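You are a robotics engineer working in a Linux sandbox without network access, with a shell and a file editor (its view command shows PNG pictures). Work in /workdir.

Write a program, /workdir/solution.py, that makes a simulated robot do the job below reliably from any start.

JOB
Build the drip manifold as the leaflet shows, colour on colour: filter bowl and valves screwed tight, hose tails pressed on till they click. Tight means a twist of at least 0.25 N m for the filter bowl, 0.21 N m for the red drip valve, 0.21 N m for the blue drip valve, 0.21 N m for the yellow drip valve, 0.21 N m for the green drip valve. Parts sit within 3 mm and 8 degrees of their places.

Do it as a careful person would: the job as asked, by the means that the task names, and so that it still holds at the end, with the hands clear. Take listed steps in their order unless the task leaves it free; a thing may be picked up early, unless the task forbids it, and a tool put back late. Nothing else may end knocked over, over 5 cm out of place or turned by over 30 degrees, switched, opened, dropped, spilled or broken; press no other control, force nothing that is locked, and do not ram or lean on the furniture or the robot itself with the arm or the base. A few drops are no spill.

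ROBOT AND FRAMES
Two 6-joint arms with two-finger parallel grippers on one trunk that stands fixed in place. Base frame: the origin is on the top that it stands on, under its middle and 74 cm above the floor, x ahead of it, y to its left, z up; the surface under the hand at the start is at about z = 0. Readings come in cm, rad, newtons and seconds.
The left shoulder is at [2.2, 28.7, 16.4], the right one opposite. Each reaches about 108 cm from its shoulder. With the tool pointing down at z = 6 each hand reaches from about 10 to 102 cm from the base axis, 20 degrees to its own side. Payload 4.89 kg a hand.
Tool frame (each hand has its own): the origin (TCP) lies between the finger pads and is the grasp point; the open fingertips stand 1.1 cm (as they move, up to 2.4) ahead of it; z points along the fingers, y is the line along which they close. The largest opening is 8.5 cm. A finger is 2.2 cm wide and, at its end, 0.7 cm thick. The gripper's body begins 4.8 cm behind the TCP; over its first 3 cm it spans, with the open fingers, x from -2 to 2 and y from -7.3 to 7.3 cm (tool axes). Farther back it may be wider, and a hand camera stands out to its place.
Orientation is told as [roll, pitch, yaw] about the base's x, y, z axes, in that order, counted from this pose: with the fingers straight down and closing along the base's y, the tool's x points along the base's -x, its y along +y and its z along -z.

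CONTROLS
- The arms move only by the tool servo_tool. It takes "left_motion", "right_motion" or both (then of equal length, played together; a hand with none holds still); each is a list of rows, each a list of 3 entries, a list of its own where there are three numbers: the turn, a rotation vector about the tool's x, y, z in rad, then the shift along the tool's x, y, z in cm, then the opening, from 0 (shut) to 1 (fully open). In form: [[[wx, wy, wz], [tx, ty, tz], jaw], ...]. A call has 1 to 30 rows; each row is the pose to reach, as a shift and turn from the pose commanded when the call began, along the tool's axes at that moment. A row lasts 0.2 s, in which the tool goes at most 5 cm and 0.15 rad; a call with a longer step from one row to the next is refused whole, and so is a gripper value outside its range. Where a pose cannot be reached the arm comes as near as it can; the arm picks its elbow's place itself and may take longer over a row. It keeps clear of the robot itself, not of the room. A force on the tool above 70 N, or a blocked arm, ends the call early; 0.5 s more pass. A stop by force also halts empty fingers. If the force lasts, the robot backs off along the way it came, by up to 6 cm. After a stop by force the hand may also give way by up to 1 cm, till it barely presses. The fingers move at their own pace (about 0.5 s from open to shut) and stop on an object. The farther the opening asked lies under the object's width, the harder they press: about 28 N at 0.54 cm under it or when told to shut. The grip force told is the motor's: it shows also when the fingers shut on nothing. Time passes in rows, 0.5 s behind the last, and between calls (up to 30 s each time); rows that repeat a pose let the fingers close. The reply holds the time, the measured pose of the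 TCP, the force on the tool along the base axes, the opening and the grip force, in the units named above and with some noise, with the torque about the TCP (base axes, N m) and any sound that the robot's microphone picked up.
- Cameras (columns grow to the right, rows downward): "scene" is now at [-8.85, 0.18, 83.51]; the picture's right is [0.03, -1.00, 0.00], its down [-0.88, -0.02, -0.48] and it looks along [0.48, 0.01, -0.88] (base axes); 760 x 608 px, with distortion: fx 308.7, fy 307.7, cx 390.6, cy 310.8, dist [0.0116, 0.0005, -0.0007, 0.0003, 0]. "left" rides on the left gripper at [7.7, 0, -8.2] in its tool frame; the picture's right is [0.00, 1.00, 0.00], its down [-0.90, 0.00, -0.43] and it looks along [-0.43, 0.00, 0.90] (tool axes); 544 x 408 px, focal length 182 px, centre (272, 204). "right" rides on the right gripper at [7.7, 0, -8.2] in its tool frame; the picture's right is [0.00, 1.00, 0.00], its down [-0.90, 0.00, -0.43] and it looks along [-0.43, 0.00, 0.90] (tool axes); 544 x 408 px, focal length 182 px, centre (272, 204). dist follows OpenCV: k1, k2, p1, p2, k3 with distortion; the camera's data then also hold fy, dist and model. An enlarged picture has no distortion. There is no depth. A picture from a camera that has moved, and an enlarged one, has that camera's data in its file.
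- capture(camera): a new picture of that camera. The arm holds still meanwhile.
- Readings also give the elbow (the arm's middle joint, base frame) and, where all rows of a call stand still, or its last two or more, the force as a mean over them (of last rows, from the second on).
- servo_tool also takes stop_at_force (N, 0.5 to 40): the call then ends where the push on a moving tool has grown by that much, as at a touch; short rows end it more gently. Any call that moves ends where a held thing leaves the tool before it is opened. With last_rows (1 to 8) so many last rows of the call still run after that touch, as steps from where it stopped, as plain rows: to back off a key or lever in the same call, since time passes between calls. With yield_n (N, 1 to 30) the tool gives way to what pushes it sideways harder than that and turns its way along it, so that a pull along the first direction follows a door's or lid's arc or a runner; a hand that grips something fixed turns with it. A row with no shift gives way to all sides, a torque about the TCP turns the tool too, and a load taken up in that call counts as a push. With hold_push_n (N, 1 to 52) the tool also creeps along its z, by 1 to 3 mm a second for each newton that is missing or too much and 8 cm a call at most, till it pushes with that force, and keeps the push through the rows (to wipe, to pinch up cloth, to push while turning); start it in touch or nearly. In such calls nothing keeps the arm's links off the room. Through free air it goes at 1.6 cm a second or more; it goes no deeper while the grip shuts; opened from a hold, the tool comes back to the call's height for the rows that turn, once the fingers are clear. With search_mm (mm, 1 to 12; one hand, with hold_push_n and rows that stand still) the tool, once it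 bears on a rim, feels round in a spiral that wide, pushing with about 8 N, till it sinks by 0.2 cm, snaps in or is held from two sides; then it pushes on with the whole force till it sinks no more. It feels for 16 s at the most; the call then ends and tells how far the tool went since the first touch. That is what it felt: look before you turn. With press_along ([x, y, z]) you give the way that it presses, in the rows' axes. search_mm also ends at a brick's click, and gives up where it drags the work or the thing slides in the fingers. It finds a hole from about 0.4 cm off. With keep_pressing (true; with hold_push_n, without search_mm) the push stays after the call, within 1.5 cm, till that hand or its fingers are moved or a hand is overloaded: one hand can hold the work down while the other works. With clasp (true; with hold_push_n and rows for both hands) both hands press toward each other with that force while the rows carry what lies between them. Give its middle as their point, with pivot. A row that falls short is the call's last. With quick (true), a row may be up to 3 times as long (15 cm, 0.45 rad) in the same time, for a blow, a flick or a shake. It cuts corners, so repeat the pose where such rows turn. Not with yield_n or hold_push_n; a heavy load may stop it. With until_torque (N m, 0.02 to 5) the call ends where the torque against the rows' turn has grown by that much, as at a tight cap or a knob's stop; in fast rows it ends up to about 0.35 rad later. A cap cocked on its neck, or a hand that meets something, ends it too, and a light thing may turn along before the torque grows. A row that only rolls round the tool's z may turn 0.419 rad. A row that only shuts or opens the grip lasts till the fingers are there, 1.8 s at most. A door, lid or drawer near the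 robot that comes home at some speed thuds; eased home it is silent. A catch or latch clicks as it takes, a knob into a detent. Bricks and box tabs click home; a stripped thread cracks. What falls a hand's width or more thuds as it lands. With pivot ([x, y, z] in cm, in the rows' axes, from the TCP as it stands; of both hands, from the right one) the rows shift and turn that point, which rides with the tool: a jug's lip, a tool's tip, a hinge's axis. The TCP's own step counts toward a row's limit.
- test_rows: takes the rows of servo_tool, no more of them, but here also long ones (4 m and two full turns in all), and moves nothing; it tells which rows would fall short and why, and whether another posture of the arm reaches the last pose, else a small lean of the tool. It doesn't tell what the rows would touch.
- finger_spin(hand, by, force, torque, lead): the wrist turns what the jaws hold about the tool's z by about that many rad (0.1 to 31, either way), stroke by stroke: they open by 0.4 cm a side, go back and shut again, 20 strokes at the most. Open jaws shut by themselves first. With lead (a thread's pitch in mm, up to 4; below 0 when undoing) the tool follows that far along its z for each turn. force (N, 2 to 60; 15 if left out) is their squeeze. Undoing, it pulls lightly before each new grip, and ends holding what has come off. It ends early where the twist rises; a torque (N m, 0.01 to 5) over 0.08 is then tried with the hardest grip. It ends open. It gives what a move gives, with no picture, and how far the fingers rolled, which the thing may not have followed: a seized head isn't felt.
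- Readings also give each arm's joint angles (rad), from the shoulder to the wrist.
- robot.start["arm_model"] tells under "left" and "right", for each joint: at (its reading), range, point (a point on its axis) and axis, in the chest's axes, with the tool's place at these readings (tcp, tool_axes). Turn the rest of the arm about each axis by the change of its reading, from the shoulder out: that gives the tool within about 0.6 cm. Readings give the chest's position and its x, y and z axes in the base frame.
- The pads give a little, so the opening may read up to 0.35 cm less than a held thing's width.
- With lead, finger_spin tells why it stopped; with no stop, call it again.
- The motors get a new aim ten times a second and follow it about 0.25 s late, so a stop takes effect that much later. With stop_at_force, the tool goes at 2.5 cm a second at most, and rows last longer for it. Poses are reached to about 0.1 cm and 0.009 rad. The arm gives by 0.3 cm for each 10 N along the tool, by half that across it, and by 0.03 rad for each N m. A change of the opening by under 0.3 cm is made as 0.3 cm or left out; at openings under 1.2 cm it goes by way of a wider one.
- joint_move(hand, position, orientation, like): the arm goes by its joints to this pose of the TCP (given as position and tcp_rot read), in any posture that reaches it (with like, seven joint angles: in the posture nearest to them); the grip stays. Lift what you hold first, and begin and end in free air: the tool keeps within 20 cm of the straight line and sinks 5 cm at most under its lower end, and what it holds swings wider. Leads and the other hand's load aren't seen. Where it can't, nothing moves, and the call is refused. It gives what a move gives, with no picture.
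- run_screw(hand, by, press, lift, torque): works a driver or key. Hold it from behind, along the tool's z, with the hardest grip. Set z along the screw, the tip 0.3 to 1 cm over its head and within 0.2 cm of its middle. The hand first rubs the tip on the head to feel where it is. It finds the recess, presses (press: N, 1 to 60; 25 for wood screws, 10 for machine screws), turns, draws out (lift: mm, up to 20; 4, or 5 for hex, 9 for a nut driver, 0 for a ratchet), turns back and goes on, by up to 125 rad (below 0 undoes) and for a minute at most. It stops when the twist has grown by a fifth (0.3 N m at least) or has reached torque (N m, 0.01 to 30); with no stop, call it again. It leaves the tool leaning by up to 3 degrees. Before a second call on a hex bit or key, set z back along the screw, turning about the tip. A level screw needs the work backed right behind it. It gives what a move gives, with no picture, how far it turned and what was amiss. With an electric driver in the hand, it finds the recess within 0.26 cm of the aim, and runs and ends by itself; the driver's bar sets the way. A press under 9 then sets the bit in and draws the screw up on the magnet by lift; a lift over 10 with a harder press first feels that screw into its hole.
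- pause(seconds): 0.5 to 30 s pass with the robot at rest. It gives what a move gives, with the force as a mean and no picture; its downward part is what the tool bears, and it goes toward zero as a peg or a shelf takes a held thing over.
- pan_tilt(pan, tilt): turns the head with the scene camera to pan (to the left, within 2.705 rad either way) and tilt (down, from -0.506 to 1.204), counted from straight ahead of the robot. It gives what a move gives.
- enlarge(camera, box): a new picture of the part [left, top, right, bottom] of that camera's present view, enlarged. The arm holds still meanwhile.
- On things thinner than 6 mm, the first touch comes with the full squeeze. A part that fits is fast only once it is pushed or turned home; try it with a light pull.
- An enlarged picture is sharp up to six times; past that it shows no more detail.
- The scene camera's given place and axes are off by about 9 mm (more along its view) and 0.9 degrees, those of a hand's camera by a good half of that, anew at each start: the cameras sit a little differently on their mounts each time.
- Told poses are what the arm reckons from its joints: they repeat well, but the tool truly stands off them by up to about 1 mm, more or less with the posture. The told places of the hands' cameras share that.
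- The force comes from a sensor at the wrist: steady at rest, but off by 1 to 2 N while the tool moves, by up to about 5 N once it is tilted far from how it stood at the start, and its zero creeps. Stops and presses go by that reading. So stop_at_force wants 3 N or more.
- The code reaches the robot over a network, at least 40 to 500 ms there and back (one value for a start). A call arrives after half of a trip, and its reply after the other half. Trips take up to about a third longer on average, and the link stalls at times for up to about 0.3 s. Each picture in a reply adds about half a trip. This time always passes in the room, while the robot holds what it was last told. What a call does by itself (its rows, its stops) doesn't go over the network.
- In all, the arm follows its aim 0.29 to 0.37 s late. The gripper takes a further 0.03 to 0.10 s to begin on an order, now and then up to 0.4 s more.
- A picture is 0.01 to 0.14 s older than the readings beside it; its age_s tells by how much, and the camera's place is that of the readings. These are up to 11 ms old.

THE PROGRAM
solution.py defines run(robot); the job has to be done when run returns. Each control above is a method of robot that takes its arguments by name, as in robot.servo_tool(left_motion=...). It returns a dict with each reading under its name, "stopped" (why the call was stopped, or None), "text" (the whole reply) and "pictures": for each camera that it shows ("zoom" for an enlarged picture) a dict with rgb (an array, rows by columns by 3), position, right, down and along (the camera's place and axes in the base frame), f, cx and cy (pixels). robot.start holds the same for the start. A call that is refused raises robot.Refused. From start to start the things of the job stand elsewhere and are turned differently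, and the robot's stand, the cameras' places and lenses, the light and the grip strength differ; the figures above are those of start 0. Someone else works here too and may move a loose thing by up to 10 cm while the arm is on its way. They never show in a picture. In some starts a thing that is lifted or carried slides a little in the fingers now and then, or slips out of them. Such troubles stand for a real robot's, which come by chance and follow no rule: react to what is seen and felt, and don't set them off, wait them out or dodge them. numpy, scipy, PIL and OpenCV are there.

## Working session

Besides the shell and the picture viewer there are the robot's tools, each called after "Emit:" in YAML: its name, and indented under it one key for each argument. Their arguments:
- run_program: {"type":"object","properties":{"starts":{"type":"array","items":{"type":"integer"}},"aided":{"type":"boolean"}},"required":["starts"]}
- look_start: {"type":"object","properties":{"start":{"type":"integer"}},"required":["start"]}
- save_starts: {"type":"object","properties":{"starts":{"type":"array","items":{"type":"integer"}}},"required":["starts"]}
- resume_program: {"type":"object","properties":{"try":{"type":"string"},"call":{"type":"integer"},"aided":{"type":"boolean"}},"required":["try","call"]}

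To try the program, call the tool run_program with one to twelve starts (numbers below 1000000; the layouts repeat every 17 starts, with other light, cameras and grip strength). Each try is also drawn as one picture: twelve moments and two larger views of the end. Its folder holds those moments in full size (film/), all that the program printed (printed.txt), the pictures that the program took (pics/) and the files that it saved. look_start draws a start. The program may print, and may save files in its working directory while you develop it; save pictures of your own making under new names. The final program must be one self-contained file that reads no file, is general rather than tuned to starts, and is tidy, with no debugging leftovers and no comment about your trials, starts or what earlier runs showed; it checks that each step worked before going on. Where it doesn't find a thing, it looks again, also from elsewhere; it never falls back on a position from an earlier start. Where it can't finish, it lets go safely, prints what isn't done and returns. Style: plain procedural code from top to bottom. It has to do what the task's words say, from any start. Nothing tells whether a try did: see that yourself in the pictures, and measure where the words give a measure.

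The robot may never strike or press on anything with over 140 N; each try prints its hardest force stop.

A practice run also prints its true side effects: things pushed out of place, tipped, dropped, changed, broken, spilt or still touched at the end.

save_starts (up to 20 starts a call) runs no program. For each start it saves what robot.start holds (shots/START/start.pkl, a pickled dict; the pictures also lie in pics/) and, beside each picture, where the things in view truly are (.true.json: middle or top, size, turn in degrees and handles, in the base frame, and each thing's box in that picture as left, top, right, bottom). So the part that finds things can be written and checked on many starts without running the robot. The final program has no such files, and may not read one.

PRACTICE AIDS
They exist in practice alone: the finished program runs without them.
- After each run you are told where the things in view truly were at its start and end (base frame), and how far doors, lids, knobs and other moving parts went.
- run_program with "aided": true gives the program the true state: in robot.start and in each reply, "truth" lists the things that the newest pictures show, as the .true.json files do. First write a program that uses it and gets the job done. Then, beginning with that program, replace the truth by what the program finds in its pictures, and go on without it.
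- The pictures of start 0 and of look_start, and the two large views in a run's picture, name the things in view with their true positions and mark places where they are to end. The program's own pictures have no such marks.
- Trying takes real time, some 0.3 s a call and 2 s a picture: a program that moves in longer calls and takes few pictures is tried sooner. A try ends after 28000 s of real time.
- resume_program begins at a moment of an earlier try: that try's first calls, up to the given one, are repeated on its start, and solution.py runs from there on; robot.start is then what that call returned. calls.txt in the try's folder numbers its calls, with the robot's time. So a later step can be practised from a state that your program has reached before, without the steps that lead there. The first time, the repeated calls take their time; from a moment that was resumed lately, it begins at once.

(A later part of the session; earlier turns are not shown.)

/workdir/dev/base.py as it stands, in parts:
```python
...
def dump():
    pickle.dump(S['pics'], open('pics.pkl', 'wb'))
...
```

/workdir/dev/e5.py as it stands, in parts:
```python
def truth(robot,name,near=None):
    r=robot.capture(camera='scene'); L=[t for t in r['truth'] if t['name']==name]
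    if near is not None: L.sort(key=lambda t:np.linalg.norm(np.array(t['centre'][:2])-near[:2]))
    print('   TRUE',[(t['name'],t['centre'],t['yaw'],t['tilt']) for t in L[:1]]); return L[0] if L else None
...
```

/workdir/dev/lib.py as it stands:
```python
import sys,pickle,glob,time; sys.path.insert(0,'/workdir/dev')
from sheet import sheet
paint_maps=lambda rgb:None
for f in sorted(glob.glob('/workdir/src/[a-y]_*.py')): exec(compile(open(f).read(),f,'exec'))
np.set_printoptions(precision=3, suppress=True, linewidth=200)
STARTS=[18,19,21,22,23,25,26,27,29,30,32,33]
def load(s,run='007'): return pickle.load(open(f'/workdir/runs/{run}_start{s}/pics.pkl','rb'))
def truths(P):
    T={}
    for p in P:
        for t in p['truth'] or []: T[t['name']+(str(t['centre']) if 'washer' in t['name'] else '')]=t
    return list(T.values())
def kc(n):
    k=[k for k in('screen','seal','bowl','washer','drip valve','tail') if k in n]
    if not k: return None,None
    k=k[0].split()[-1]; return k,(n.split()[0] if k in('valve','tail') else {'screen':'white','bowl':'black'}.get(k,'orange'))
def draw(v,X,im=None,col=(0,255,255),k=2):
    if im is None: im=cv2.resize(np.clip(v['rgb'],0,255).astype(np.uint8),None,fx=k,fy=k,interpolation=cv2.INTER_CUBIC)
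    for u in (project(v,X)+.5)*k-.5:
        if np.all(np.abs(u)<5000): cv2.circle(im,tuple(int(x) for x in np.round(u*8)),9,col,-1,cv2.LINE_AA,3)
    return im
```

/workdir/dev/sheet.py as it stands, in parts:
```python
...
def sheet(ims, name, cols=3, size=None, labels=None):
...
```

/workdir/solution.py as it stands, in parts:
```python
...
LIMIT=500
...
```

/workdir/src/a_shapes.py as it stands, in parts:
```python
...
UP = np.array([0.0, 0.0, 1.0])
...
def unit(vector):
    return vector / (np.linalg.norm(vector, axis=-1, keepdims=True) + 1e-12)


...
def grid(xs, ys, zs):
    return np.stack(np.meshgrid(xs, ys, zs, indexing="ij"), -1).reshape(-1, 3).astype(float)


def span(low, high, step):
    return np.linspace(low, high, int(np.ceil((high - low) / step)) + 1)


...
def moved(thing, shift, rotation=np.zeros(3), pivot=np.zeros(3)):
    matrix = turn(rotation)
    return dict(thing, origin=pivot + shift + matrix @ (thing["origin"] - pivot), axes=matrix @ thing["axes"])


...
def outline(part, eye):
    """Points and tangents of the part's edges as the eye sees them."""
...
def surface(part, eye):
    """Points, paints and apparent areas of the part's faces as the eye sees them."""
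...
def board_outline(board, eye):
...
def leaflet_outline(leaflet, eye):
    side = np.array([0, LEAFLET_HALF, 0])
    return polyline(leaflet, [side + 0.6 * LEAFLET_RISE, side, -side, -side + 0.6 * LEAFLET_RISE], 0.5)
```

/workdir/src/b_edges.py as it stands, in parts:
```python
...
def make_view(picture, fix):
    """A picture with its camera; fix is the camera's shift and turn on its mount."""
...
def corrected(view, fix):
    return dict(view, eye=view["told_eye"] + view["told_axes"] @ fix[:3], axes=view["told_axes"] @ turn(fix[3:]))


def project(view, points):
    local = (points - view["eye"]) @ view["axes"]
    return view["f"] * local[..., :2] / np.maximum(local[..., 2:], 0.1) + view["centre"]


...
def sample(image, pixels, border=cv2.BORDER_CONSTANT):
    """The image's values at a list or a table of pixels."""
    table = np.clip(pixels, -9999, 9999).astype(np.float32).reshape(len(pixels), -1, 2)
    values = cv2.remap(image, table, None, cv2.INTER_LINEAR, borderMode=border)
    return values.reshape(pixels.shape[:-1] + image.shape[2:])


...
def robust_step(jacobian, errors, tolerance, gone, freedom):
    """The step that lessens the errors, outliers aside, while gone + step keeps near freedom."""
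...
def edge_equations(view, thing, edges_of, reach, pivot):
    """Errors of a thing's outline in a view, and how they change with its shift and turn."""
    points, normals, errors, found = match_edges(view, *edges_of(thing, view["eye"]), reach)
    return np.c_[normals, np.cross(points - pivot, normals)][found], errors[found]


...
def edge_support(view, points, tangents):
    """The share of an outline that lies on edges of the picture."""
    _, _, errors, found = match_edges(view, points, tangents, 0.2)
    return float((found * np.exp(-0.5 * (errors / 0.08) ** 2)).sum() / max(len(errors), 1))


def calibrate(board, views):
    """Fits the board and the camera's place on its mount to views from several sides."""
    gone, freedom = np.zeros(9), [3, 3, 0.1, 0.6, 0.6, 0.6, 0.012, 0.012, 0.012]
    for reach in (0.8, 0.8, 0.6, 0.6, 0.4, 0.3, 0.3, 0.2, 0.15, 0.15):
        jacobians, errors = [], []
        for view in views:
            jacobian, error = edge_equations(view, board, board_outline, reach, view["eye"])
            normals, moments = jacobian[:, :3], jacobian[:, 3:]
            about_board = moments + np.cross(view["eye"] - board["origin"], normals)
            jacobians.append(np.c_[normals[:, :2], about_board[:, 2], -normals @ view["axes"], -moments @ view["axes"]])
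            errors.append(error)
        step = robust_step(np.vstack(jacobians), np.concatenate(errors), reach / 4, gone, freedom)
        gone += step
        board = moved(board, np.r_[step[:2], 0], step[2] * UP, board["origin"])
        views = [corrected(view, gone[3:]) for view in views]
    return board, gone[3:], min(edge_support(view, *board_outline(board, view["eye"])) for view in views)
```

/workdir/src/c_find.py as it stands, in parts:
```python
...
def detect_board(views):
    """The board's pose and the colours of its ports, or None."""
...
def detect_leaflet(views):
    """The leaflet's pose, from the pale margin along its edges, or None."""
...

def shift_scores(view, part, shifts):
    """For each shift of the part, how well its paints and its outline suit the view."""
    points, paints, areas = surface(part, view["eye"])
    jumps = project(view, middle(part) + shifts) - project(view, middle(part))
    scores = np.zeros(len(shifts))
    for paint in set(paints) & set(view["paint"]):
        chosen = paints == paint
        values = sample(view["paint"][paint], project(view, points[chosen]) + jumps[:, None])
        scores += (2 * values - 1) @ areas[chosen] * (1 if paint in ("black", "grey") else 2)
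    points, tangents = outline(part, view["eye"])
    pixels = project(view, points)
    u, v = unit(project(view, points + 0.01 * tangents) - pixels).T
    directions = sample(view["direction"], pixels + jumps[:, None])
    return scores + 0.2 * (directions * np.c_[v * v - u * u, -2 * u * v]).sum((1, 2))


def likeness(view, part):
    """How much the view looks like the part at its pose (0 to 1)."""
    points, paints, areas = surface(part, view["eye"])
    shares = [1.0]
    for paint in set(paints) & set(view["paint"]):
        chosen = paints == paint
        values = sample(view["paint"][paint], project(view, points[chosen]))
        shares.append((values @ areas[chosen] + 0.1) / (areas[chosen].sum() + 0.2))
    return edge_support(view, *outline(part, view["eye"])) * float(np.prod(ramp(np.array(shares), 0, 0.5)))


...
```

Emit:
run_program:
  starts: [34,35,36,37,39,40,42,43,46,47,49,50]
  aided: true

```text
start 34: the program ran to its end; ended at 95 s after 64 calls; force stops 0; side effects: none; picture: runs/009_start34/film.png
truly, at the start (base frame, cm): manifold board middle [32.3, 2.0, 4.0], turned -90.0 degrees; filter seal middle [44.8, 23.5, 1.9], turned -90.0 degrees; filter screen middle [42.7, 37.3, 3.7], turned 103.0 degrees; valve washer middle [36.8, 31.0, 1.9], turned -90.0 degrees; valve washer middle [36.8, 23.5, 1.9], turned -90.0 degrees; valve washer middle [29.8, 31.0, 1.9], turned -90.0 degrees; valve washer middle [29.8, 23.5, 1.9], turned -90.0 degrees; filter bowl middle [33.6, 38.4, 4.3], turned -16.0 degrees; red drip valve middle [52.6, -47.5, 1.4], turned 114.0 degrees; red hose tail middle [40.7, -20.1, 3.4], turned 106.0 degrees; blue drip valve middle [45.6, 14.1, 2.9], turned 167.0 degrees; blue hose tail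 middle [38.8, -46.7, 1.5], turned -9.0 degrees; yellow drip valve middle [35.7, -33.9, 3.8], turned -76.0 degrees; yellow hose tail middle [35.1, -25.7, 3.4], turned 65.0 degrees; green drip valve middle [46.0, -24.0, 3.8], turned 160.0 degrees; green hose tail middle [52.8, -31.7, 1.4], turned -99.0 degrees
truly, at the end (base frame, cm): manifold board middle [32.3, 2.0, 4.0], turned -90.0 degrees; filter seal middle [44.8, 23.5, 1.9], turned -90.0 degrees; filter screen middle [42.7, 37.3, 3.7], turned 103.0 degrees; valve washer middle [36.8, 31.0, 1.9], turned -90.0 degrees; valve washer middle [36.8, 23.5, 1.9], turned -90.0 degrees; valve washer middle [29.8, 31.0, 1.9], turned -90.0 degrees; valve washer middle [29.8, 23.5, 1.9], turned -90.0 degrees; filter bowl middle [33.6, 38.4, 4.3], turned -16.0 degrees; red drip valve middle [52.6, -47.5, 1.4], turned 114.0 degrees; red hose tail middle [40.7, -20.1, 3.4], turned 106.0 degrees; blue drip valve middle [45.6, 14.1, 2.9], turned 167.0 degrees; blue hose tail middle [38.8, -46.7, 1.5], turned -9.0 degrees; yellow drip valve middle [35.7, -33.9, 3.8], turned -76.0 degrees; yellow hose tail middle [35.1, -25.7, 3.4], turned 65.0 degrees; green drip valve middle [46.0, -24.0, 3.8], turned 160.0 degrees; green hose tail middle [52.8, -31.7, 1.4], turned -99.0 degrees
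left [32.34  2.01  0.  ] [32.94  1.98  0.  ] [ 0.06 -0.63  0.23  0.   -0.    0.  ] 0.91
right [32.3   2.06  0.  ] [32.94  1.98  0.  ] [-0.16  0.65 -1.01  0.   -0.01 -0.  ] 0.89
real 107 cpu 2 pics 18

start 35: the program ran to its end; ended at 88 s after 64 calls; force stops 0; side effects: none; picture: runs/009_start35/film.png
truly, at the start (base frame, cm): manifold board middle [32.3, 12.0, 4.0], turned -90.0 degrees; filter seal middle [44.8, 33.5, 1.9], turned -90.0 degrees; filter screen middle [41.7, 52.3, 3.7], turned 167.0 degrees; valve washer middle [36.8, 41.0, 1.9], turned -90.0 degrees; valve washer middle [36.8, 33.5, 1.9], turned -90.0 degrees; valve washer middle [29.8, 41.0, 1.9], turned -90.0 degrees; valve washer middle [29.8, 33.5, 1.9], turned -90.0 degrees; filter bowl middle [50.7, 57.0, 3.8], turned 8.0 degrees; red drip valve middle [52.1, -37.2, 1.5], turned -165.0 degrees; red hose tail middle [32.4, -12.4, 3.4], turned -123.0 degrees; blue drip valve middle [46.3, 3.2, 2.9], turned 171.0 degrees; blue hose tail middle [44.1, -23.8, 3.4], turned 156.0 degrees; yellow drip valve middle [41.6, -36.4, 1.4], turned 16.0 degrees; yellow hose tail middle [40.2, -6.0, 3.4], turned 177.0 degrees; green drip valve middle [57.0, -22.9, 1.4], turned 135.0 degrees; green hose tail middle [32.7, -22.1, 3.4], turned -77.0 degrees
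truly, at the end (base frame, cm): manifold board middle [32.3, 12.0, 4.0], turned -90.0 degrees; filter seal middle [44.8, 33.5, 1.9], turned -90.0 degrees; filter screen middle [41.7, 52.3, 3.7], turned 167.0 degrees; valve washer middle [36.8, 41.0, 1.9], turned -90.0 degrees; valve washer middle [36.8, 33.5, 1.9], turned -90.0 degrees; valve washer middle [29.8, 33.5, 1.9], turned -90.0 degrees; filter bowl middle [50.7, 57.0, 3.8], turned 8.0 degrees; red drip valve middle [52.1, -37.2, 1.5], turned -165.0 degrees; red hose tail middle [32.4, -12.4, 3.4], turned -123.0 degrees; blue drip valve middle [46.3, 3.2, 2.9], turned 171.0 degrees; blue hose tail middle [44.1, -23.8, 3.4], turned 156.0 degrees; yellow drip valve middle [41.6, -36.4, 1.4], turned 16.0 degrees; yellow hose tail middle [40.2, -6.0, 3.4], turned 177.0 degrees; green drip valve middle [57.0, -22.9, 1.4], turned 135.0 degrees; green hose tail middle [32.7, -22.1, 3.4], turned -77.0 degrees; brown shorts middle [31.1, -48.2, 3.2], its own corners (two of the hem, then the upper outer ends) [[26.8, -44.3, 0.1], [28.8, -55.0, 0.1], [31.6, -56.1, 2.3], [22.5, -45.0, 0.1]], the middle of its top edge [32.4, -56.2, 5.1], 21% lying open
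left [32.3  11.96 -0.  ] [33.12 11.89 -0.  ] [-0.03  0.06 -0.71  0.01  0.    0.  ] 0.93
right [32.28 11.94 -0.  ] [33.12 11.89 -0.  ] [ 0.06  0.39 -0.87 -0.    0.   -0.  ] 0.9
real 89 cpu 2 pics 18

start 36: the program ran to its end; ended at 91 s after 64 calls; force stops 0; side effects: none; picture: runs/009_start36/film.png
truly, at the start (base frame, cm): manifold board middle [32.3, 2.0, 4.0], turned -90.0 degrees; filter seal middle [44.8, 23.5, 1.9], turned -90.0 degrees; filter screen middle [49.0, 34.0, 3.7], turned 70.0 degrees; valve washer middle [36.8, 31.0, 1.9], turned -90.0 degrees; valve washer middle [36.8, 23.5, 1.9], turned -90.0 degrees; valve washer middle [29.8, 31.0, 1.9], turned -90.0 degrees; valve washer middle [29.8, 23.5, 1.9], turned -90.0 degrees; filter bowl middle [40.6, 47.1, 4.0], turned 179.0 degrees; red drip valve middle [44.2, -29.9, 3.8], turned 11.0 degrees; red hose tail middle [27.9, -24.9, 3.4], turned 21.0 degrees; blue drip valve middle [47.6, 3.2, 2.9], turned -105.0 degrees; blue hose tail middle [30.5, -40.2, 3.4], turned -62.0 degrees; yellow drip valve middle [48.0, -37.4, 3.8], turned 40.0 degrees; yellow hose tail middle [42.9, -24.6, 3.4], turned 151.0 degrees; green drip valve middle [39.3, -41.3, 3.8], turned -30.0 degrees; green hose tail middle [41.8, -34.9, 3.4], turned -87.0 degrees
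truly, at the end (base frame, cm): manifold board middle [32.3, 2.0, 4.0], turned -90.0 degrees; filter seal middle [44.8, 23.5, 1.9], turned -90.0 degrees; filter screen middle [49.0, 34.0, 3.7], turned 70.0 degrees; valve washer middle [36.8, 31.0, 1.9], turned -90.0 degrees; valve washer middle [36.8, 23.5, 1.9], turned -90.0 degrees; valve washer middle [29.8, 31.0, 1.9], turned -90.0 degrees; valve washer middle [29.8, 23.5, 1.9], turned -90.0 degrees; filter bowl middle [40.6, 47.1, 4.0], turned 179.0 degrees; red drip valve middle [44.2, -29.9, 3.8], turned 11.0 degrees; red hose tail middle [27.9, -24.9, 3.4], turned 21.0 degrees; blue drip valve middle [47.6, 3.2, 2.9], turned -105.0 degrees; blue hose tail middle [30.5, -40.2, 3.4], turned -62.0 degrees; yellow drip valve middle [48.0, -37.4, 3.8], turned 40.0 degrees; yellow hose tail middle [42.9, -24.6, 3.4], turned 151.0 degrees; green drip valve middle [39.3, -41.3, 3.8], turned -30.0 degrees; green hose tail middle [41.8, -34.9, 3.4], turned -87.0 degrees
left [32.29  1.99 -0.  ] [32.71  1.76 -0.  ] [ 0.53  0.19 -1.04  0.    0.    0.  ] 0.91
right [32.3   1.96 -0.  ] [32.71  1.76 -0.  ] [-0.05  0.3  -1.53  0.    0.    0.  ] 0.87
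real 105 cpu 2 pics 18

start 37: the program ran to its end; ended at 106 s after 64 calls; force stops 0; side effects: none; picture: runs/009_start37/film.png
truly, at the start (base frame, cm): manifold board middle [32.3, 12.0, 4.0], turned -90.0 degrees; filter seal middle [44.8, 33.5, 1.9], turned -90.0 degrees; filter screen middle [49.5, 54.8, 3.7], turned -44.0 degrees; valve washer middle [36.8, 41.0, 1.9], turned -90.0 degrees; valve washer middle [36.8, 33.5, 1.9], turned -90.0 degrees; valve washer middle [29.8, 41.0, 1.9], turned -90.0 degrees; valve washer middle [29.8, 33.5, 1.9], turned -90.0 degrees; filter bowl middle [36.2, 51.2, 4.3], turned 105.0 degrees; red drip valve middle [56.4, -25.1, 1.5], turned -140.0 degrees; red hose tail middle [29.7, -16.6, 3.4], turned -67.0 degrees; blue drip valve middle [45.6, 11.5, 2.9], turned 95.0 degrees; blue hose tail middle [33.7, -25.4, 3.4], turned -19.0 degrees; yellow drip valve middle [42.9, -29.8, 3.8], turned -166.0 degrees; yellow hose tail middle [36.1, -10.7, 3.4], turned 8.0 degrees; green drip valve middle [55.6, -17.3, 1.4], turned 89.0 degrees; green hose tail middle [36.8, -19.3, 3.4], turned -19.0 degrees
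truly, at the end (base frame, cm): manifold board middle [32.3, 12.0, 4.0], turned -90.0 degrees; filter seal middle [44.8, 33.5, 1.9], turned -90.0 degrees; filter screen middle [49.5, 54.8, 3.7], turned -44.0 degrees; valve washer middle [36.8, 41.0, 1.9], turned -90.0 degrees; valve washer middle [36.8, 33.5, 1.9], turned -90.0 degrees; valve washer middle [29.8, 33.5, 1.9], turned -90.0 degrees; filter bowl middle [36.2, 51.2, 4.3], turned 105.0 degrees; red drip valve middle [56.4, -25.1, 1.5], turned -140.0 degrees; red hose tail middle [29.7, -16.6, 3.4], turned -67.0 degrees; blue drip valve middle [45.6, 11.5, 2.9], turned 95.0 degrees; blue hose tail middle [33.7, -25.4, 3.4], turned -19.0 degrees; yellow drip valve middle [42.9, -29.8, 3.8], turned -166.0 degrees; yellow hose tail middle [36.1, -10.7, 3.4], turned 8.0 degrees; green drip valve middle [55.6, -17.3, 1.4], turned 89.0 degrees; green hose tail middle [36.8, -19.3, 3.4], turned -19.0 degrees; brown shorts middle [31.1, -48.2, 3.2], its own corners (two of the hem, then the upper outer ends) [[26.8, -44.3, 0.1], [28.8, -55.0, 0.1], [31.6, -56.1, 2.3], [22.5, -45.0, 0.1]], the middle of its top edge [32.4, -56.2, 5.1], 21% lying open
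left [32.32 11.93  0.  ] [32.82 11.81  0.  ] [ 0.34 -0.1   0.05  0.01 -0.   -0.  ] 0.91
right [32.35 12.04  0.  ] [32.82 11.81  0.  ] [ 0.17 -0.07  0.25  0.    0.    0.  ] 0.91
real 115 cpu 2 pics 18

start 39: the program ran to its end; ended at 111 s after 184 calls; force stops 0; side effects: none; picture: runs/009_start39/film.png
truly, at the start (base frame, cm): manifold board middle [39.2, 12.8, 4.0], turned -83.0 degrees; filter seal middle [44.8, 33.5, 1.9], turned -90.0 degrees; filter screen middle [37.2, 47.2, 3.7], turned 79.0 degrees; valve washer middle [36.8, 41.0, 1.9], turned -90.0 degrees; valve washer middle [36.8, 33.5, 1.9], turned -90.0 degrees; valve washer middle [29.8, 41.0, 1.9], turned -90.0 degrees; valve washer middle [29.8, 33.5, 1.9], turned -90.0 degrees; filter bowl middle [37.9, 54.8, 4.3], turned -132.0 degrees; red drip valve middle [31.3, -22.9, 3.8], turned 74.0 degrees; red hose tail middle [34.0, -11.8, 3.4], turned -100.0 degrees; blue drip valve middle [44.7, -7.8, 3.8], turned -90.0 degrees; blue hose tail middle [44.1, -18.8, 3.4], turned -90.0 degrees; yellow drip valve middle [41.4, -34.9, 1.4], turned 6.0 degrees; yellow hose tail middle [37.1, -6.8, 3.4], turned -63.0 degrees; green drip valve middle [54.7, -17.8, 1.7], turned 107.0 degrees; green hose tail middle [33.0, -36.5, 1.6], turned -179.0 degrees
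truly, at the end (base frame, cm): manifold board middle [39.2, 12.8, 4.0], turned -83.0 degrees; filter seal middle [44.8, 33.5, 1.9], turned -90.0 degrees; filter screen middle [37.2, 47.2, 3.7], turned 79.0 degrees; valve washer middle [36.8, 41.0, 1.9], turned -90.0 degrees; valve washer middle [36.8, 33.5, 1.9], turned -90.0 degrees; valve washer middle [29.8, 33.5, 1.9], turned -90.0 degrees; filter bowl middle [37.9, 54.8, 4.3], turned -132.0 degrees; red drip valve middle [31.3, -22.9, 3.8], turned 74.0 degrees; red hose tail middle [34.0, -11.8, 3.4], turned -100.0 degrees; blue drip valve middle [44.7, -7.8, 3.8], turned -90.0 degrees; blue hose tail middle [44.1, -18.8, 3.4], turned -90.0 degrees; yellow drip valve middle [41.4, -34.9, 1.4], turned 6.0 degrees; yellow hose tail middle [37.1, -6.8, 3.4], turned -63.0 degrees; green drip valve middle [54.7, -17.8, 1.7], turned 107.0 degrees; green hose tail middle [33.0, -36.5, 1.6], turned -179.0 degrees; brown shorts middle [31.1, -48.2, 3.2], its own corners (two of the hem, then the upper outer ends) [[26.8, -44.3, 0.1], [28.8, -55.0, 0.1], [31.6, -56.1, 2.3], [22.5, -45.0, 0.1]], the middle of its top edge [32.4, -56.2, 5.1], 21% lying open
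left [39.17 12.75  0.  ] [39.41 12.87  0.  ] [-0.21 -0.21 -0.02  0.    0.    0.  ] 0.92
right [39.27 12.72  0.  ] [39.41 12.87  0.  ] [ 0.23  0.26  0.27 -0.01 -0.   -0.  ] 0.91
real 147 cpu 3 pics 18

start 40: the program ran to its end; ended at 90 s after 64 calls; force stops 0; side effects: none; picture: runs/009_start40/film.png
truly, at the start (base frame, cm): manifold board middle [32.5, 12.7, 4.0], turned -91.0 degrees; filter seal middle [44.0, 34.0, 1.9], turned -89.0 degrees; filter screen middle [51.3, 42.6, 2.8], turned -19.0 degrees; valve washer middle [35.9, 41.3, 1.9], turned -89.0 degrees; valve washer middle [36.0, 33.8, 1.9], turned -89.0 degrees; valve washer middle [28.9, 41.2, 1.9], turned -89.0 degrees; valve washer middle [29.0, 33.7, 1.9], turned -89.0 degrees; red drip valve middle [46.5, -11.0, 3.8], turned 16.0 degrees; red hose tail middle [41.4, -15.6, 3.4], turned 12.0 degrees; blue drip valve middle [45.9, 0.9, 2.9], turned -49.0 degrees; blue hose tail middle [34.5, -35.8, 1.5], turned -10.0 degrees; yellow drip valve middle [55.9, -19.5, 1.4], turned 62.0 degrees; yellow hose tail middle [29.0, -16.1, 3.4], turned -33.0 degrees; green drip valve middle [59.0, -11.3, 1.4], turned 42.0 degrees; green hose tail middle [41.9, -23.9, 3.4], turned 109.0 degrees; manifold leaflet middle [61.7, 11.2, 13.3], turned -91.0 degrees
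truly, at the end (base frame, cm): manifold board middle [32.5, 12.7, 4.0], turned -91.0 degrees; filter seal middle [44.0, 34.0, 1.9], turned -89.0 degrees; filter screen middle [51.3, 42.6, 2.8], turned -19.0 degrees; valve washer middle [35.9, 41.3, 1.9], turned -89.0 degrees; valve washer middle [36.0, 33.8, 1.9], turned -89.0 degrees; valve washer middle [29.0, 33.7, 1.9], turned -89.0 degrees; red drip valve middle [46.5, -11.0, 3.8], turned 16.0 degrees; red hose tail middle [41.4, -15.6, 3.4], turned 12.0 degrees; blue drip valve middle [45.9, 0.9, 2.9], turned -49.0 degrees; blue hose tail middle [34.5, -35.8, 1.5], turned -10.0 degrees; yellow drip valve middle [55.9, -19.5, 1.4], turned 62.0 degrees; yellow hose tail middle [29.0, -16.1, 3.4], turned -33.0 degrees; green drip valve middle [59.0, -11.3, 1.4], turned 42.0 degrees; green hose tail middle [41.9, -23.9, 3.4], turned 109.0 degrees; brown shorts middle [31.1, -48.2, 3.2], its own corners (two of the hem, then the upper outer ends) [[26.8, -44.3, 0.1], [28.8, -55.0, 0.1], [31.6, -56.1, 2.3], [22.5, -45.0, 0.1]], the middle of its top edge [32.4, -56.2, 5.1], 21% lying open; filter parts board middle [32.3, 42.2, 1.1], turned -89.0 degrees
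left [31.89 13.29 -0.  ] [31.72 13.44 -0.  ] [-0.02  0.02 -0.43 -0.01 -0.01 -0.  ] 0.22
right [31.9  13.52 -0.  ] [31.72 13.44 -0.  ] [ 0.55  0.47 -0.25  0.   -0.01 -0.01] 0.29
real 119 cpu 2 pics 18

start 42: the program ran to its end; ended at 89 s after 64 calls; force stops 0; side effects: none; picture: runs/009_start42/film.png
truly, at the start (base frame, cm): manifold board middle [32.3, 12.0, 4.0], turned -90.0 degrees; filter seal middle [44.8, 33.5, 1.9], turned -90.0 degrees; filter screen middle [49.1, 40.4, 3.7], turned 151.0 degrees; valve washer middle [36.8, 41.0, 1.9], turned -90.0 degrees; valve washer middle [36.8, 33.5, 1.9], turned -90.0 degrees; valve washer middle [29.8, 41.0, 1.9], turned -90.0 degrees; valve washer middle [29.8, 33.5, 1.9], turned -90.0 degrees; red drip valve middle [41.9, -22.6, 3.8], turned -173.0 degrees; red hose tail middle [28.6, -12.9, 3.4], turned -59.0 degrees; blue drip valve middle [47.9, -6.8, 3.8], turned 39.0 degrees; blue hose tail middle [55.1, -22.9, 1.5], turned 84.0 degrees; yellow drip valve middle [50.5, -37.7, 1.4], turned -36.0 degrees; yellow hose tail middle [39.1, -5.5, 3.4], turned 34.0 degrees; green drip valve middle [42.2, -17.2, 3.8], turned -122.0 degrees; green hose tail middle [35.8, -37.0, 1.4], turned 18.0 degrees; jar sealer switch middle [89.5, 26.0, 15.8], turned to -0.0 degrees (shut 0.0, open 50.0)
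truly, at the end (base frame, cm): manifold board middle [32.3, 12.0, 4.0], turned -90.0 degrees; filter seal middle [44.8, 33.5, 1.9], turned -90.0 degrees; filter screen middle [49.1, 40.4, 3.7], turned 151.0 degrees; valve washer middle [36.8, 33.5, 1.9], turned -90.0 degrees; valve washer middle [29.8, 33.5, 1.9], turned -90.0 degrees; red drip valve middle [41.9, -22.6, 3.8], turned -173.0 degrees; red hose tail middle [28.6, -12.9, 3.4], turned -59.0 degrees; blue drip valve middle [47.9, -6.8, 3.8], turned 39.0 degrees; blue hose tail middle [55.1, -22.9, 1.5], turned 84.0 degrees; yellow drip valve middle [50.5, -37.7, 1.4], turned -36.0 degrees; yellow hose tail middle [39.1, -5.5, 3.4], turned 34.0 degrees; green drip valve middle [42.2, -17.2, 3.8], turned -122.0 degrees; green hose tail middle [35.8, -37.0, 1.4], turned 18.0 degrees; brown shorts middle [31.1, -48.2, 3.2], its own corners (two of the hem, then the upper outer ends) [[26.8, -44.3, 0.1], [28.8, -55.0, 0.1], [31.6, -56.1, 2.3], [22.5, -45.0, 0.1]], the middle of its top edge [32.4, -56.2, 5.1], 21% lying open; filter parts board middle [33.3, 42.0, 1.1], turned -90.0 degrees
truly, parts that move: jar sealer switch turns from 0 (shut) to 50 (open) degrees: -0 at the start, -0 to -0 on the way, -0 at the end
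left [32.28 11.97  0.  ] [31.55 12.39  0.  ] [-0.29  0.08  1.14 -0.   -0.   -0.  ] 0.91
right [32.05 12.07  0.  ] [31.55 12.39  0.  ] [ 0.    0.15 -0.45  0.   -0.   -0.  ] 0.29
real 115 cpu 3 pics 18

start 43: the program ran to its end; ended at 103 s after 64 calls; force stops 0; side effects: none; picture: runs/009_start43/film.png
truly, at the start (base frame, cm): manifold board middle [32.3, 2.0, 4.0], turned -90.0 degrees; filter seal middle [44.8, 23.5, 1.9], turned -90.0 degrees; filter screen middle [31.2, 42.5, 3.7], turned -108.0 degrees; valve washer middle [36.8, 31.0, 1.9], turned -90.0 degrees; valve washer middle [36.8, 23.5, 1.9], turned -90.0 degrees; valve washer middle [29.8, 31.0, 1.9], turned -90.0 degrees; valve washer middle [29.8, 23.5, 1.9], turned -90.0 degrees; filter bowl middle [46.1, 46.7, 4.1], turned 12.0 degrees; red drip valve middle [42.6, -29.8, 3.8], turned -146.0 degrees; red hose tail middle [37.1, -26.5, 3.4], turned 77.0 degrees; blue drip valve middle [47.8, -18.6, 3.8], turned 116.0 degrees; blue hose tail middle [30.5, -27.9, 3.4], turned 126.0 degrees; yellow drip valve middle [46.9, -40.7, 3.8], turned 88.0 degrees; yellow hose tail middle [34.2, -20.8, 3.4], turned 29.0 degrees; green drip valve middle [34.3, -33.5, 3.8], turned 103.0 degrees; green hose tail middle [56.5, -26.6, 2.5], turned -100.0 degrees
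truly, at the end (base frame, cm): manifold board middle [32.3, 2.0, 4.0], turned -90.0 degrees; filter seal middle [44.8, 23.5, 1.9], turned -90.0 degrees; valve washer middle [36.8, 31.0, 1.9], turned -90.0 degrees; valve washer middle [36.8, 23.5, 1.9], turned -90.0 degrees; valve washer middle [29.8, 31.0, 1.9], turned -90.0 degrees; valve washer middle [29.8, 23.5, 1.9], turned -90.0 degrees; filter bowl middle [46.1, 46.7, 4.1], turned 12.0 degrees; red drip valve middle [42.6, -29.8, 3.8], turned -146.0 degrees; red hose tail middle [37.1, -26.5, 3.4], turned 77.0 degrees; blue drip valve middle [47.8, -18.6, 3.8], turned 116.0 degrees; blue hose tail middle [30.5, -27.9, 3.4], turned 126.0 degrees; yellow drip valve middle [46.9, -40.7, 3.8], turned 88.0 degrees; yellow hose tail middle [34.2, -20.8, 3.4], turned 29.0 degrees; green drip valve middle [34.3, -33.5, 3.8], turned 103.0 degrees; green hose tail middle [56.5, -26.6, 2.5], turned -100.0 degrees; brown shorts middle [31.1, -58.2, 3.2], its own corners (two of the hem, then the upper outer ends) [[26.8, -54.3, 0.1], [28.8, -65.0, 0.1], [31.6, -66.1, 2.3], [22.5, -55.0, 0.1]], the middle of its top edge [32.5, -66.2, 5.1], 21% lying open
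left [32.26  2.02 -0.  ] [31.62  2.27 -0.  ] [ 0.07  0.53 -0.07 -0.01 -0.01 -0.  ] 0.9
right [32.23  2.07 -0.  ] [31.62  2.27 -0.  ] [ 0.41  0.38  0.4  -0.    0.01  0.  ] 0.89
real 130 cpu 2 pics 18

start 46: the program ran to its end; ended at 99 s after 64 calls; force stops 0; side effects: none; picture: runs/009_start46/film.png
truly, at the start (base frame, cm): manifold board middle [32.4, 3.0, 4.0], turned -89.0 degrees; filter seal middle [44.8, 23.5, 1.9], turned -90.0 degrees; filter screen middle [51.3, 43.0, 2.8], turned 41.0 degrees; valve washer middle [36.8, 31.0, 1.9], turned -90.0 degrees; valve washer middle [36.8, 23.5, 1.9], turned -90.0 degrees; valve washer middle [29.8, 31.0, 1.9], turned -90.0 degrees; valve washer middle [29.8, 23.5, 1.9], turned -90.0 degrees; filter bowl middle [51.7, 35.4, 3.9], turned -72.0 degrees; red drip valve middle [32.9, -29.2, 3.8], turned 145.0 degrees; red hose tail middle [30.2, -17.8, 3.4], turned 108.0 degrees; blue drip valve middle [43.7, -8.5, 1.4], turned 157.0 degrees; blue hose tail middle [32.4, -41.4, 3.4], turned -45.0 degrees; yellow drip valve middle [44.7, -47.5, 1.4], turned 24.0 degrees; yellow hose tail middle [41.1, -19.6, 3.4], turned 170.0 degrees; green drip valve middle [37.8, -39.4, 3.8], turned -17.0 degrees; green hose tail middle [39.5, -28.3, 3.4], turned -149.0 degrees
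truly, at the end (base frame, cm): manifold board middle [32.4, 3.0, 4.0], turned -89.0 degrees; filter seal middle [44.8, 23.5, 1.9], turned -90.0 degrees; filter screen middle [51.3, 43.0, 2.8], turned 41.0 degrees; valve washer middle [36.8, 31.0, 1.9], turned -90.0 degrees; valve washer middle [36.8, 23.5, 1.9], turned -90.0 degrees; valve washer middle [29.8, 31.0, 1.9], turned -90.0 degrees; valve washer middle [29.8, 23.5, 1.9], turned -90.0 degrees; filter bowl middle [51.7, 35.4, 3.9], turned -72.0 degrees; red drip valve middle [32.9, -29.2, 3.8], turned 145.0 degrees; red hose tail middle [30.2, -17.8, 3.4], turned 108.0 degrees; blue drip valve middle [43.7, -8.5, 1.4], turned 157.0 degrees; blue hose tail middle [32.4, -41.4, 3.4], turned -45.0 degrees; yellow drip valve middle [44.7, -47.5, 1.4], turned 24.0 degrees; yellow hose tail middle [41.1, -19.6, 3.4], turned 170.0 degrees; green drip valve middle [37.8, -39.4, 3.8], turned -17.0 degrees; green hose tail middle [39.5, -28.3, 3.4], turned -149.0 degrees
left [32.37  3.08  0.  ] [32.89  3.47  0.  ] [-0.41 -0.54  0.27  0.   -0.    0.  ] 0.91
right [32.93  3.43  0.  ] [32.89  3.47  0.  ] [ 0.25  0.17 -0.18  0.   -0.01 -0.01] 0.35
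real 100 cpu 2 pics 18

start 47: the program ran to its end; ended at 88 s after 64 calls; force stops 0; side effects: none; picture: runs/009_start47/film.png
truly, at the start (base frame, cm): manifold board middle [32.3, 2.0, 4.0], turned -90.0 degrees; filter seal middle [43.9, 23.6, 1.9], turned -91.0 degrees; filter screen middle [32.3, 39.0, 3.7], turned 175.0 degrees; valve washer middle [36.1, 31.3, 1.9], turned -91.0 degrees; valve washer middle [35.9, 23.8, 1.9], turned -91.0 degrees; valve washer middle [29.1, 31.5, 1.9], turned -91.0 degrees; valve washer middle [28.9, 24.0, 1.9], turned -91.0 degrees; filter bowl middle [50.9, 38.6, 4.0], turned 68.0 degrees; red drip valve middle [38.8, -31.5, 3.8], turned 84.0 degrees; red hose tail middle [40.5, -16.8, 3.4], turned 100.0 degrees; blue drip valve middle [46.5, -9.3, 1.4], turned -130.0 degrees; blue hose tail middle [37.9, -46.5, 1.4], turned 4.0 degrees; yellow drip valve middle [55.9, -41.2, 1.4], turned 114.0 degrees; yellow hose tail middle [29.9, -15.2, 3.4], turned -4.0 degrees; green drip valve middle [55.3, -30.9, 1.5], turned -123.0 degrees; green hose tail middle [32.1, -31.2, 3.4], turned -169.0 degrees
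truly, at the end (base frame, cm): manifold board middle [32.3, 2.0, 4.0], turned -90.0 degrees; filter seal middle [43.9, 23.6, 1.9], turned -91.0 degrees; filter screen middle [32.3, 39.0, 3.7], turned 175.0 degrees; valve washer middle [36.1, 31.3, 1.9], turned -91.0 degrees; valve washer middle [35.9, 23.8, 1.9], turned -91.0 degrees; valve washer middle [29.1, 31.5, 1.9], turned -91.0 degrees; valve washer middle [28.9, 24.0, 1.9], turned -91.0 degrees; filter bowl middle [50.9, 38.6, 4.0], turned 68.0 degrees; red drip valve middle [38.8, -31.5, 3.8], turned 84.0 degrees; red hose tail middle [40.5, -16.8, 3.4], turned 100.0 degrees; blue drip valve middle [46.5, -9.3, 1.4], turned -130.0 degrees; blue hose tail middle [37.9, -46.5, 1.4], turned 4.0 degrees; yellow drip valve middle [55.9, -41.2, 1.4], turned 114.0 degrees; yellow hose tail middle [29.9, -15.2, 3.4], turned -4.0 degrees; green drip valve middle [55.3, -30.9, 1.5], turned -123.0 degrees; green hose tail middle [32.1, -31.2, 3.4], turned -169.0 degrees
left [32.28  1.95  0.  ] [32.17  2.21  0.  ] [-0.11 -0.15  0.44 -0.   -0.01 -0.  ] 0.92
right [32.25  1.96  0.  ] [32.17  2.21  0.  ] [-0.   -0.18  0.14  0.01  0.    0.  ] 0.89
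real 118 cpu 2 pics 18

start 49: the program ran to its end; ended at 94 s after 64 calls; force stops 0; side effects: none; picture: runs/009_start49/film.png
truly, at the start (base frame, cm): manifold board middle [32.3, 12.0, 4.0], turned -90.0 degrees; filter seal middle [44.8, 33.5, 1.9], turned -90.0 degrees; filter screen middle [54.0, 54.7, 1.4], turned -89.0 degrees; valve washer middle [36.8, 41.0, 1.9], turned -90.0 degrees; valve washer middle [36.8, 33.5, 1.9], turned -90.0 degrees; valve washer middle [29.8, 41.0, 1.9], turned -90.0 degrees; valve washer middle [29.8, 33.5, 1.9], turned -90.0 degrees; filter bowl middle [39.4, 48.0, 4.3], turned -91.0 degrees; red drip valve middle [47.0, -22.6, 3.8], turned 16.0 degrees; red hose tail middle [41.8, -11.2, 3.4], turned -19.0 degrees; blue drip valve middle [44.8, 17.6, 2.9], turned -38.0 degrees; blue hose tail middle [54.2, -32.5, 1.5], turned -120.0 degrees; yellow drip valve middle [42.2, -28.9, 3.8], turned -12.0 degrees; yellow hose tail middle [37.5, -5.7, 3.4], turned -3.0 degrees; green drip valve middle [47.3, -12.8, 3.8], turned 78.0 degrees; green hose tail middle [30.6, -31.8, 3.4], turned -136.0 degrees
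truly, at the end (base frame, cm): manifold board middle [32.3, 12.0, 4.0], turned -90.0 degrees; filter seal middle [44.8, 33.5, 1.9], turned -90.0 degrees; filter screen middle [54.0, 54.7, 1.4], turned -89.0 degrees; valve washer middle [36.8, 41.0, 1.9], turned -90.0 degrees; valve washer middle [36.8, 33.5, 1.9], turned -90.0 degrees; valve washer middle [29.8, 41.0, 1.9], turned -90.0 degrees; valve washer middle [29.8, 33.5, 1.9], turned -90.0 degrees; filter bowl middle [39.4, 48.0, 4.3], turned -91.0 degrees; red drip valve middle [47.0, -22.6, 3.8], turned 16.0 degrees; red hose tail middle [41.8, -11.2, 3.4], turned -19.0 degrees; blue drip valve middle [44.8, 17.6, 2.9], turned -38.0 degrees; blue hose tail middle [54.2, -32.5, 1.5], turned -120.0 degrees; yellow drip valve middle [42.2, -28.9, 3.8], turned -12.0 degrees; yellow hose tail middle [37.5, -5.7, 3.4], turned -3.0 degrees; green drip valve middle [47.3, -12.8, 3.8], turned 78.0 degrees; green hose tail middle [30.6, -31.8, 3.4], turned -136.0 degrees
left [32.25 11.99 -0.  ] [32.14 11.98 -0.  ] [ 0.33  0.23 -0.29 -0.   -0.01 -0.  ] 0.9
right [32.32 12.06 -0.  ] [32.14 11.98 -0.  ] [ 0.15  0.24 -0.97 -0.01  0.    0.  ] 0.9
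real 107 cpu 2 pics 18

start 50: the program ran to its end; ended at 89 s after 64 calls; force stops 0; side effects: none; picture: runs/009_start50/film.png
truly, at the start (base frame, cm): manifold board middle [32.3, 12.0, 4.0], turned -90.0 degrees; filter seal middle [45.1, 33.6, 1.9], turned -90.0 degrees; filter screen middle [49.6, 52.1, 3.7], turned 135.0 degrees; valve washer middle [37.0, 41.1, 1.9], turned -90.0 degrees; valve washer middle [37.1, 33.6, 1.9], turned -90.0 degrees; valve washer middle [30.0, 41.0, 1.9], turned -90.0 degrees; valve washer middle [30.1, 33.5, 1.9], turned -90.0 degrees; filter bowl middle [38.0, 53.7, 4.3], turned 87.0 degrees; red drip valve middle [54.8, -25.2, 1.4], turned 57.0 degrees; red hose tail middle [34.4, -12.7, 3.4], turned -136.0 degrees; blue drip valve middle [47.9, -8.7, 3.8], turned -38.0 degrees; blue hose tail middle [36.0, -24.5, 3.4], turned 138.0 degrees; yellow drip valve middle [41.3, -29.6, 3.8], turned 85.0 degrees; yellow hose tail middle [38.4, -6.4, 3.4], turned 115.0 degrees; green drip valve middle [44.7, -14.6, 3.8], turned -90.0 degrees; green hose tail middle [30.4, -28.4, 3.4], turned -168.0 degrees
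truly, at the end (base frame, cm): manifold board middle [32.3, 12.0, 4.0], turned -90.0 degrees; filter seal middle [45.1, 33.6, 1.9], turned -90.0 degrees; filter screen middle [49.6, 52.1, 3.7], turned 135.0 degrees; valve washer middle [37.0, 41.1, 1.9], turned -90.0 degrees; valve washer middle [37.1, 33.6, 1.9], turned -90.0 degrees; valve washer middle [30.1, 33.5, 1.9], turned -90.0 degrees; filter bowl middle [38.0, 53.7, 4.3], turned 87.0 degrees; red drip valve middle [54.8, -25.2, 1.4], turned 57.0 degrees; red hose tail middle [34.4, -12.7, 3.4], turned -136.0 degrees; blue drip valve middle [47.9, -8.7, 3.8], turned -38.0 degrees; blue hose tail middle [36.0, -24.5, 3.4], turned 138.0 degrees; yellow drip valve middle [41.3, -29.6, 3.8], turned 85.0 degrees; yellow hose tail middle [38.4, -6.4, 3.4], turned 115.0 degrees; green drip valve middle [44.7, -14.6, 3.8], turned -90.0 degrees; green hose tail middle [30.4, -28.4, 3.4], turned -168.0 degrees; brown shorts middle [31.1, -48.2, 3.2], its own corners (two of the hem, then the upper outer ends) [[26.8, -44.3, 0.1], [28.8, -55.0, 0.1], [31.6, -56.1, 2.3], [22.5, -45.0, 0.1]], the middle of its top edge [32.4, -56.2, 5.1], 21% lying open
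left [32.07 11.74  0.  ] [31.41 11.57  0.  ] [ 0.08  0.03  0.69 -0.01  0.    0.  ] 0.34
right [32.27 12.09  0.  ] [31.41 11.57  0.  ] [-0.27  0.43 -0.24  0.    0.   -0.  ] 0.91
real 91 cpu 2 pics 18
```

```bash
cd /workdir
python - <<'E'
s=open('src/b_edges.py').read()
a=s.index('def calibrate')
s=s[:a]+'''def edge_scores(view, points, tangents, shifts):
    """For each shift of an outline, how well it runs along edges of the picture."""
    u, v = unit(project(view, points + 0.01 * tangents) - project(view, points)).T
    directions = sample(view["direction"], project(view, points + shifts[:, None]))
    return (directions * np.c_[v * v - u * u, -2 * u * v]).sum((1, 2))


def calibrate(board, views):
    """Fits the board and the camera's place on its mount to views from several sides."""
    shifts = grid(span(-3, 3, 0.25), span(-3, 3, 0.25), span(-2.4, 2.4, 0.4))
    wanted = [shifts[edge_scores(view, *board_outline(board, view["eye"]), shifts).argmax()] for view in views]
    causes = np.vstack([np.c_[np.diag([1, 1, 0]), -view["axes"], np.zeros((3, 3))] for view in views])
    step = np.linalg.lstsq(causes, np.concatenate(wanted), rcond=None)[0]
    gone, freedom = np.zeros(9), [3, 3, 0.1, 0.6, 0.6, 0.9, 0.012, 0.012, 0.012]
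    for reach in (0.8, 0.6, 0.6, 0.4, 0.4, 0.3, 0.3, 0.2, 0.2, 0.15, 0.15, 0.15):
        gone += step
        board = moved(board, np.r_[step[:2], 0], step[2] * UP, board["origin"])
        views = [corrected(view, gone[3:]) for view in views]
        jacobians, errors = [], []
        for view in views:
            jacobian, error = edge_equations(view, board, board_outline, reach, view["eye"])
            normals, moments = jacobian[:, :3], jacobian[:, 3:]
            about_board = moments + np.cross(view["eye"] - board["origin"], normals)
            jacobians.append(np.c_[normals[:, :2], about_board[:, 2], -normals @ view["axes"], -moments @ view["axes"]])
            errors.append(error)
        step = robust_step(np.vstack(jacobians), np.concatenate(errors), reach / 4, gone, freedom)
    return board, gone[3:], min(edge_support(view, *board_outline(board, view["eye"])) for view in views)


'''
open('src/b_edges.py','w').write(s)
s=open('src/c_find.py').read()
a=s.index('def shift_scores'); b=s.index('def likeness')
s=s[:a]+'''def shift_scores(view, part, shifts):
    """For each shift of the part, how well its paints and its outline suit the view."""
    points, paints, areas = surface(part, view["eye"])
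    scores = 0.2 * edge_scores(view, *outline(part, view["eye"]), shifts)
    for paint in set(paints) & set(view["paint"]):
        chosen = paints == paint
        values = sample(view["paint"][paint], project(view, points[chosen] + shifts[:, None]))
        scores += (2 * values - 1) @ areas[chosen] * (1 if paint in ("black", "grey") else 2)
    return scores


'''+s[b:]
open('src/c_find.py','w').write(s)
s=open('dev/lib.py').read()
s=s.replace("def load(s,run='007'): return pickle.load(open(f'/workdir/runs/{run}_start{s}/pics.pkl','rb'))","""def load(s,run='007'):
    P=pickle.load(open(f'/workdir/runs/{run}_start{s}/pics.pkl','rb'))
    for p in P:
        if p['rgb'].ndim<3: p['rgb']=cv2.imdecode(p['rgb'],1)
    return P
S9=[34,35,36,37,39,40,42,43,46,47,49,50]""")
open('dev/lib.py','w').write(s)
E
cat > dev/t4.py <<'E'
from lib import *
FIX={}
for s in S9:
    P=load(s,'009'); V=[make_view(p,np.zeros(6)) for p in P]; t0=time.time(); b=detect_board(V[:12]); out=[]
    for h,vs in(('left',V[12:15]),('right',V[15:18])):
        b2,FIX[s,h],q=calibrate(b,vs); out+=[b2['origin'][:2],round(q,2)]
    V=[corrected(v,FIX[s,p['cam']]) for v,p in zip(V,P)]
    l=detect_leaflet(V[:12]); FIX[s,'board']=b2; FIX[s,'leaf']=l
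    print(s,*out,l and (l['origin'][:2],round(float(np.degrees(np.arctan2(l['axes'][1,0],l['axes'][0,0]))),1),[round(edge_support(V[i],*leaflet_outline(l,0)),2) for i in(1,2,7,8)]),round(time.time()-t0,1))
pickle.dump(FIX,open('dev/fix9.pkl','wb'))
sheet([draw(v,np.vstack([leaflet_outline(l,0)[0]])) for v in V[:12]],'a',4,(490,368))
E
python dev/t4.py; grep -v '\.test' runs/009_start39/log.txt | grep -E '\] (left|right) 1' | awk '{k=$3" x"$4" al"$6" d"$7; a[k]=a[k]" "$5":"substr($NF,1,1)} END{for(k in a)print k,a[k]}' | sort; grep '\.test' runs/009_start39/log.txt | cut -c20-300| sed 's/[0-9.]\+/N/g' | sort | uniq -c | sort -rn | head -5
```

```text
34 [32.34   2.006] 0.91 [32.304  2.06 ] 0.89 (array([51.719,  1.923]), -0.0, [0.66, 0.83, 0.4, 0.59]) 3.4
35 [32.301 11.962] 0.92 [32.275 11.936] 0.9 (array([51.719, 11.932]), 0.0, [0.85, 0.68, 0.53, 0.75]) 3.5
36 [32.287  1.988] 0.91 [32.303  1.964] 0.87 None 3.2
37 [32.317 11.927] 0.91 [32.354 12.041] 0.91 (array([52.024, 16.031]), -0.1, [0.75, 0.76, 0.34, 0.56]) 3.2
39 [39.175 12.75 ] 0.92 [39.267 12.718] 0.91 (array([52.405, 18.743]), 0.9, [0.81, 0.81, 0.25, 0.55]) 3.1
40 [32.443 12.702] 0.89 [32.415 12.606] 0.91 (array([52.042, 11.329]), -1.2, [0.93, 0.68, 0.37, 0.73]) 3.1
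42 [32.275 11.97 ] 0.9 [32.347 11.958] 0.9 (array([52.326, 11.586]), -0.8, [0.95, 0.69, 0.57, 0.81]) 3.3
43 [32.264  2.019] 0.9 [32.232  2.074] 0.89 (array([51.711,  1.939]), 0.4, [0.35, 0.8, 0.52, 0.44]) 3.2
46 [32.37   3.083] 0.91 [32.366  3.143] 0.91 (array([52.451,  2.908]), -0.5, [0.33, 0.78, 0.52, 0.61]) 3.3
47 [32.279  1.953] 0.92 [32.249  1.961] 0.89 (array([51.902,  5.714]), 1.0, [0.43, 0.71, 0.23, 0.32]) 3.3
49 [32.247 11.986] 0.9 [32.322 12.062] 0.9 (array([51.584, 12.035]), -0.3, [0.47, 0.68, 0.18, 0.19]) 3.5
50 [32.364 12.026] 0.9 [32.271 12.086] 0.91 (array([51.743, 12.056]), 0.3, [0.61, 0.68, 0.25, 0.45]) 3.5
left x15 al-0.62 d-0.5  -12:F -6:F 0:T 6:T 12:T
left x15 al-0.62 d0  -12:F -6:F 0:F 6:F 12:F
left x15 al-0.62 d0.5  -12:F -6:F 0:F 6:F 12:F
left x15 al1.0 d-0.5  -12:T -6:T 0:T 6:T 12:F
left x15 al1.0 d0  -12:F -6:F 0:F 6:F 12:F
left x15 al1.0 d0.5  -12:F -6:F 0:F 6:F 12:F
left x18 al-0.62 d-0.5  -12:F -6:F 0:T 6:T 12:T
left x18 al-0.62 d0  -12:F -6:F 0:F 6:F 12:F
left x18 al-0.62 d0.5  -12:F -6:F 0:F 6:F 12:F
left x18 al1.0 d-0.5  -12:T -6:T 0:T 6:T 12:F
left x18 al1.0 d0  -12:F -6:F 0:F 6:F 12:F
left x18 al1.0 d0.5  -12:F -6:F 0:F 6:F 12:F
right x15 al-0.62 d-0.5  -12:F -6:F 0:T 6:T 12:T
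right x15 al-0.62 d0  -12:F -6:F 0:F 6:F 12:F
right x15 al-0.62 d0.5  -12:F -6:F 0:F 6:F 12:F
right x15 al1.0 d-0.5  -12:T -6:T 0:T 6:T 12:F
right x15 al1.0 d0  -12:F -6:F 0:F 6:F 12:F
right x15 al1.0 d0.5  -12:F -6:F 0:F 6:F 12:F
right x18 al-0.62 d-0.5  -12:F -6:F 0:T 6:T 12:T
right x18 al-0.62 d0  -12:F -6:F 0:F 6:F 12:F
right x18 al-0.62 d0.5  -12:F -6:F 0:F 6:F 12:F
right x18 al1.0 d-0.5  -12:T -6:T 0:T 6:T 12:F
right x18 al1.0 d0  -12:F -6:F 0:F 6:F 12:F
right x18 al1.0 d0.5  -12:F -6:F 0:F 6:F 12:F
     16 reachable every row is in reach
     13 reachable right hand would fall short: row N, N, N (row N: joint N at its end (N is at the shoulder); short by N cm and N rad; another posture of the arm reaches the last pose)
     12 eachable every row is in reach
     11 reachable right hand would fall short: row N, N, N, N (row N: joint N at its end (N is at the shoulder); short by N cm and N rad; another posture of the arm reaches the last pose)
     11 eachable left hand would fall short: row N, N, N, N (row N: joint N at its end (N is at the shoulder); short by N cm and N rad; another posture of the arm reaches the last pose)
```

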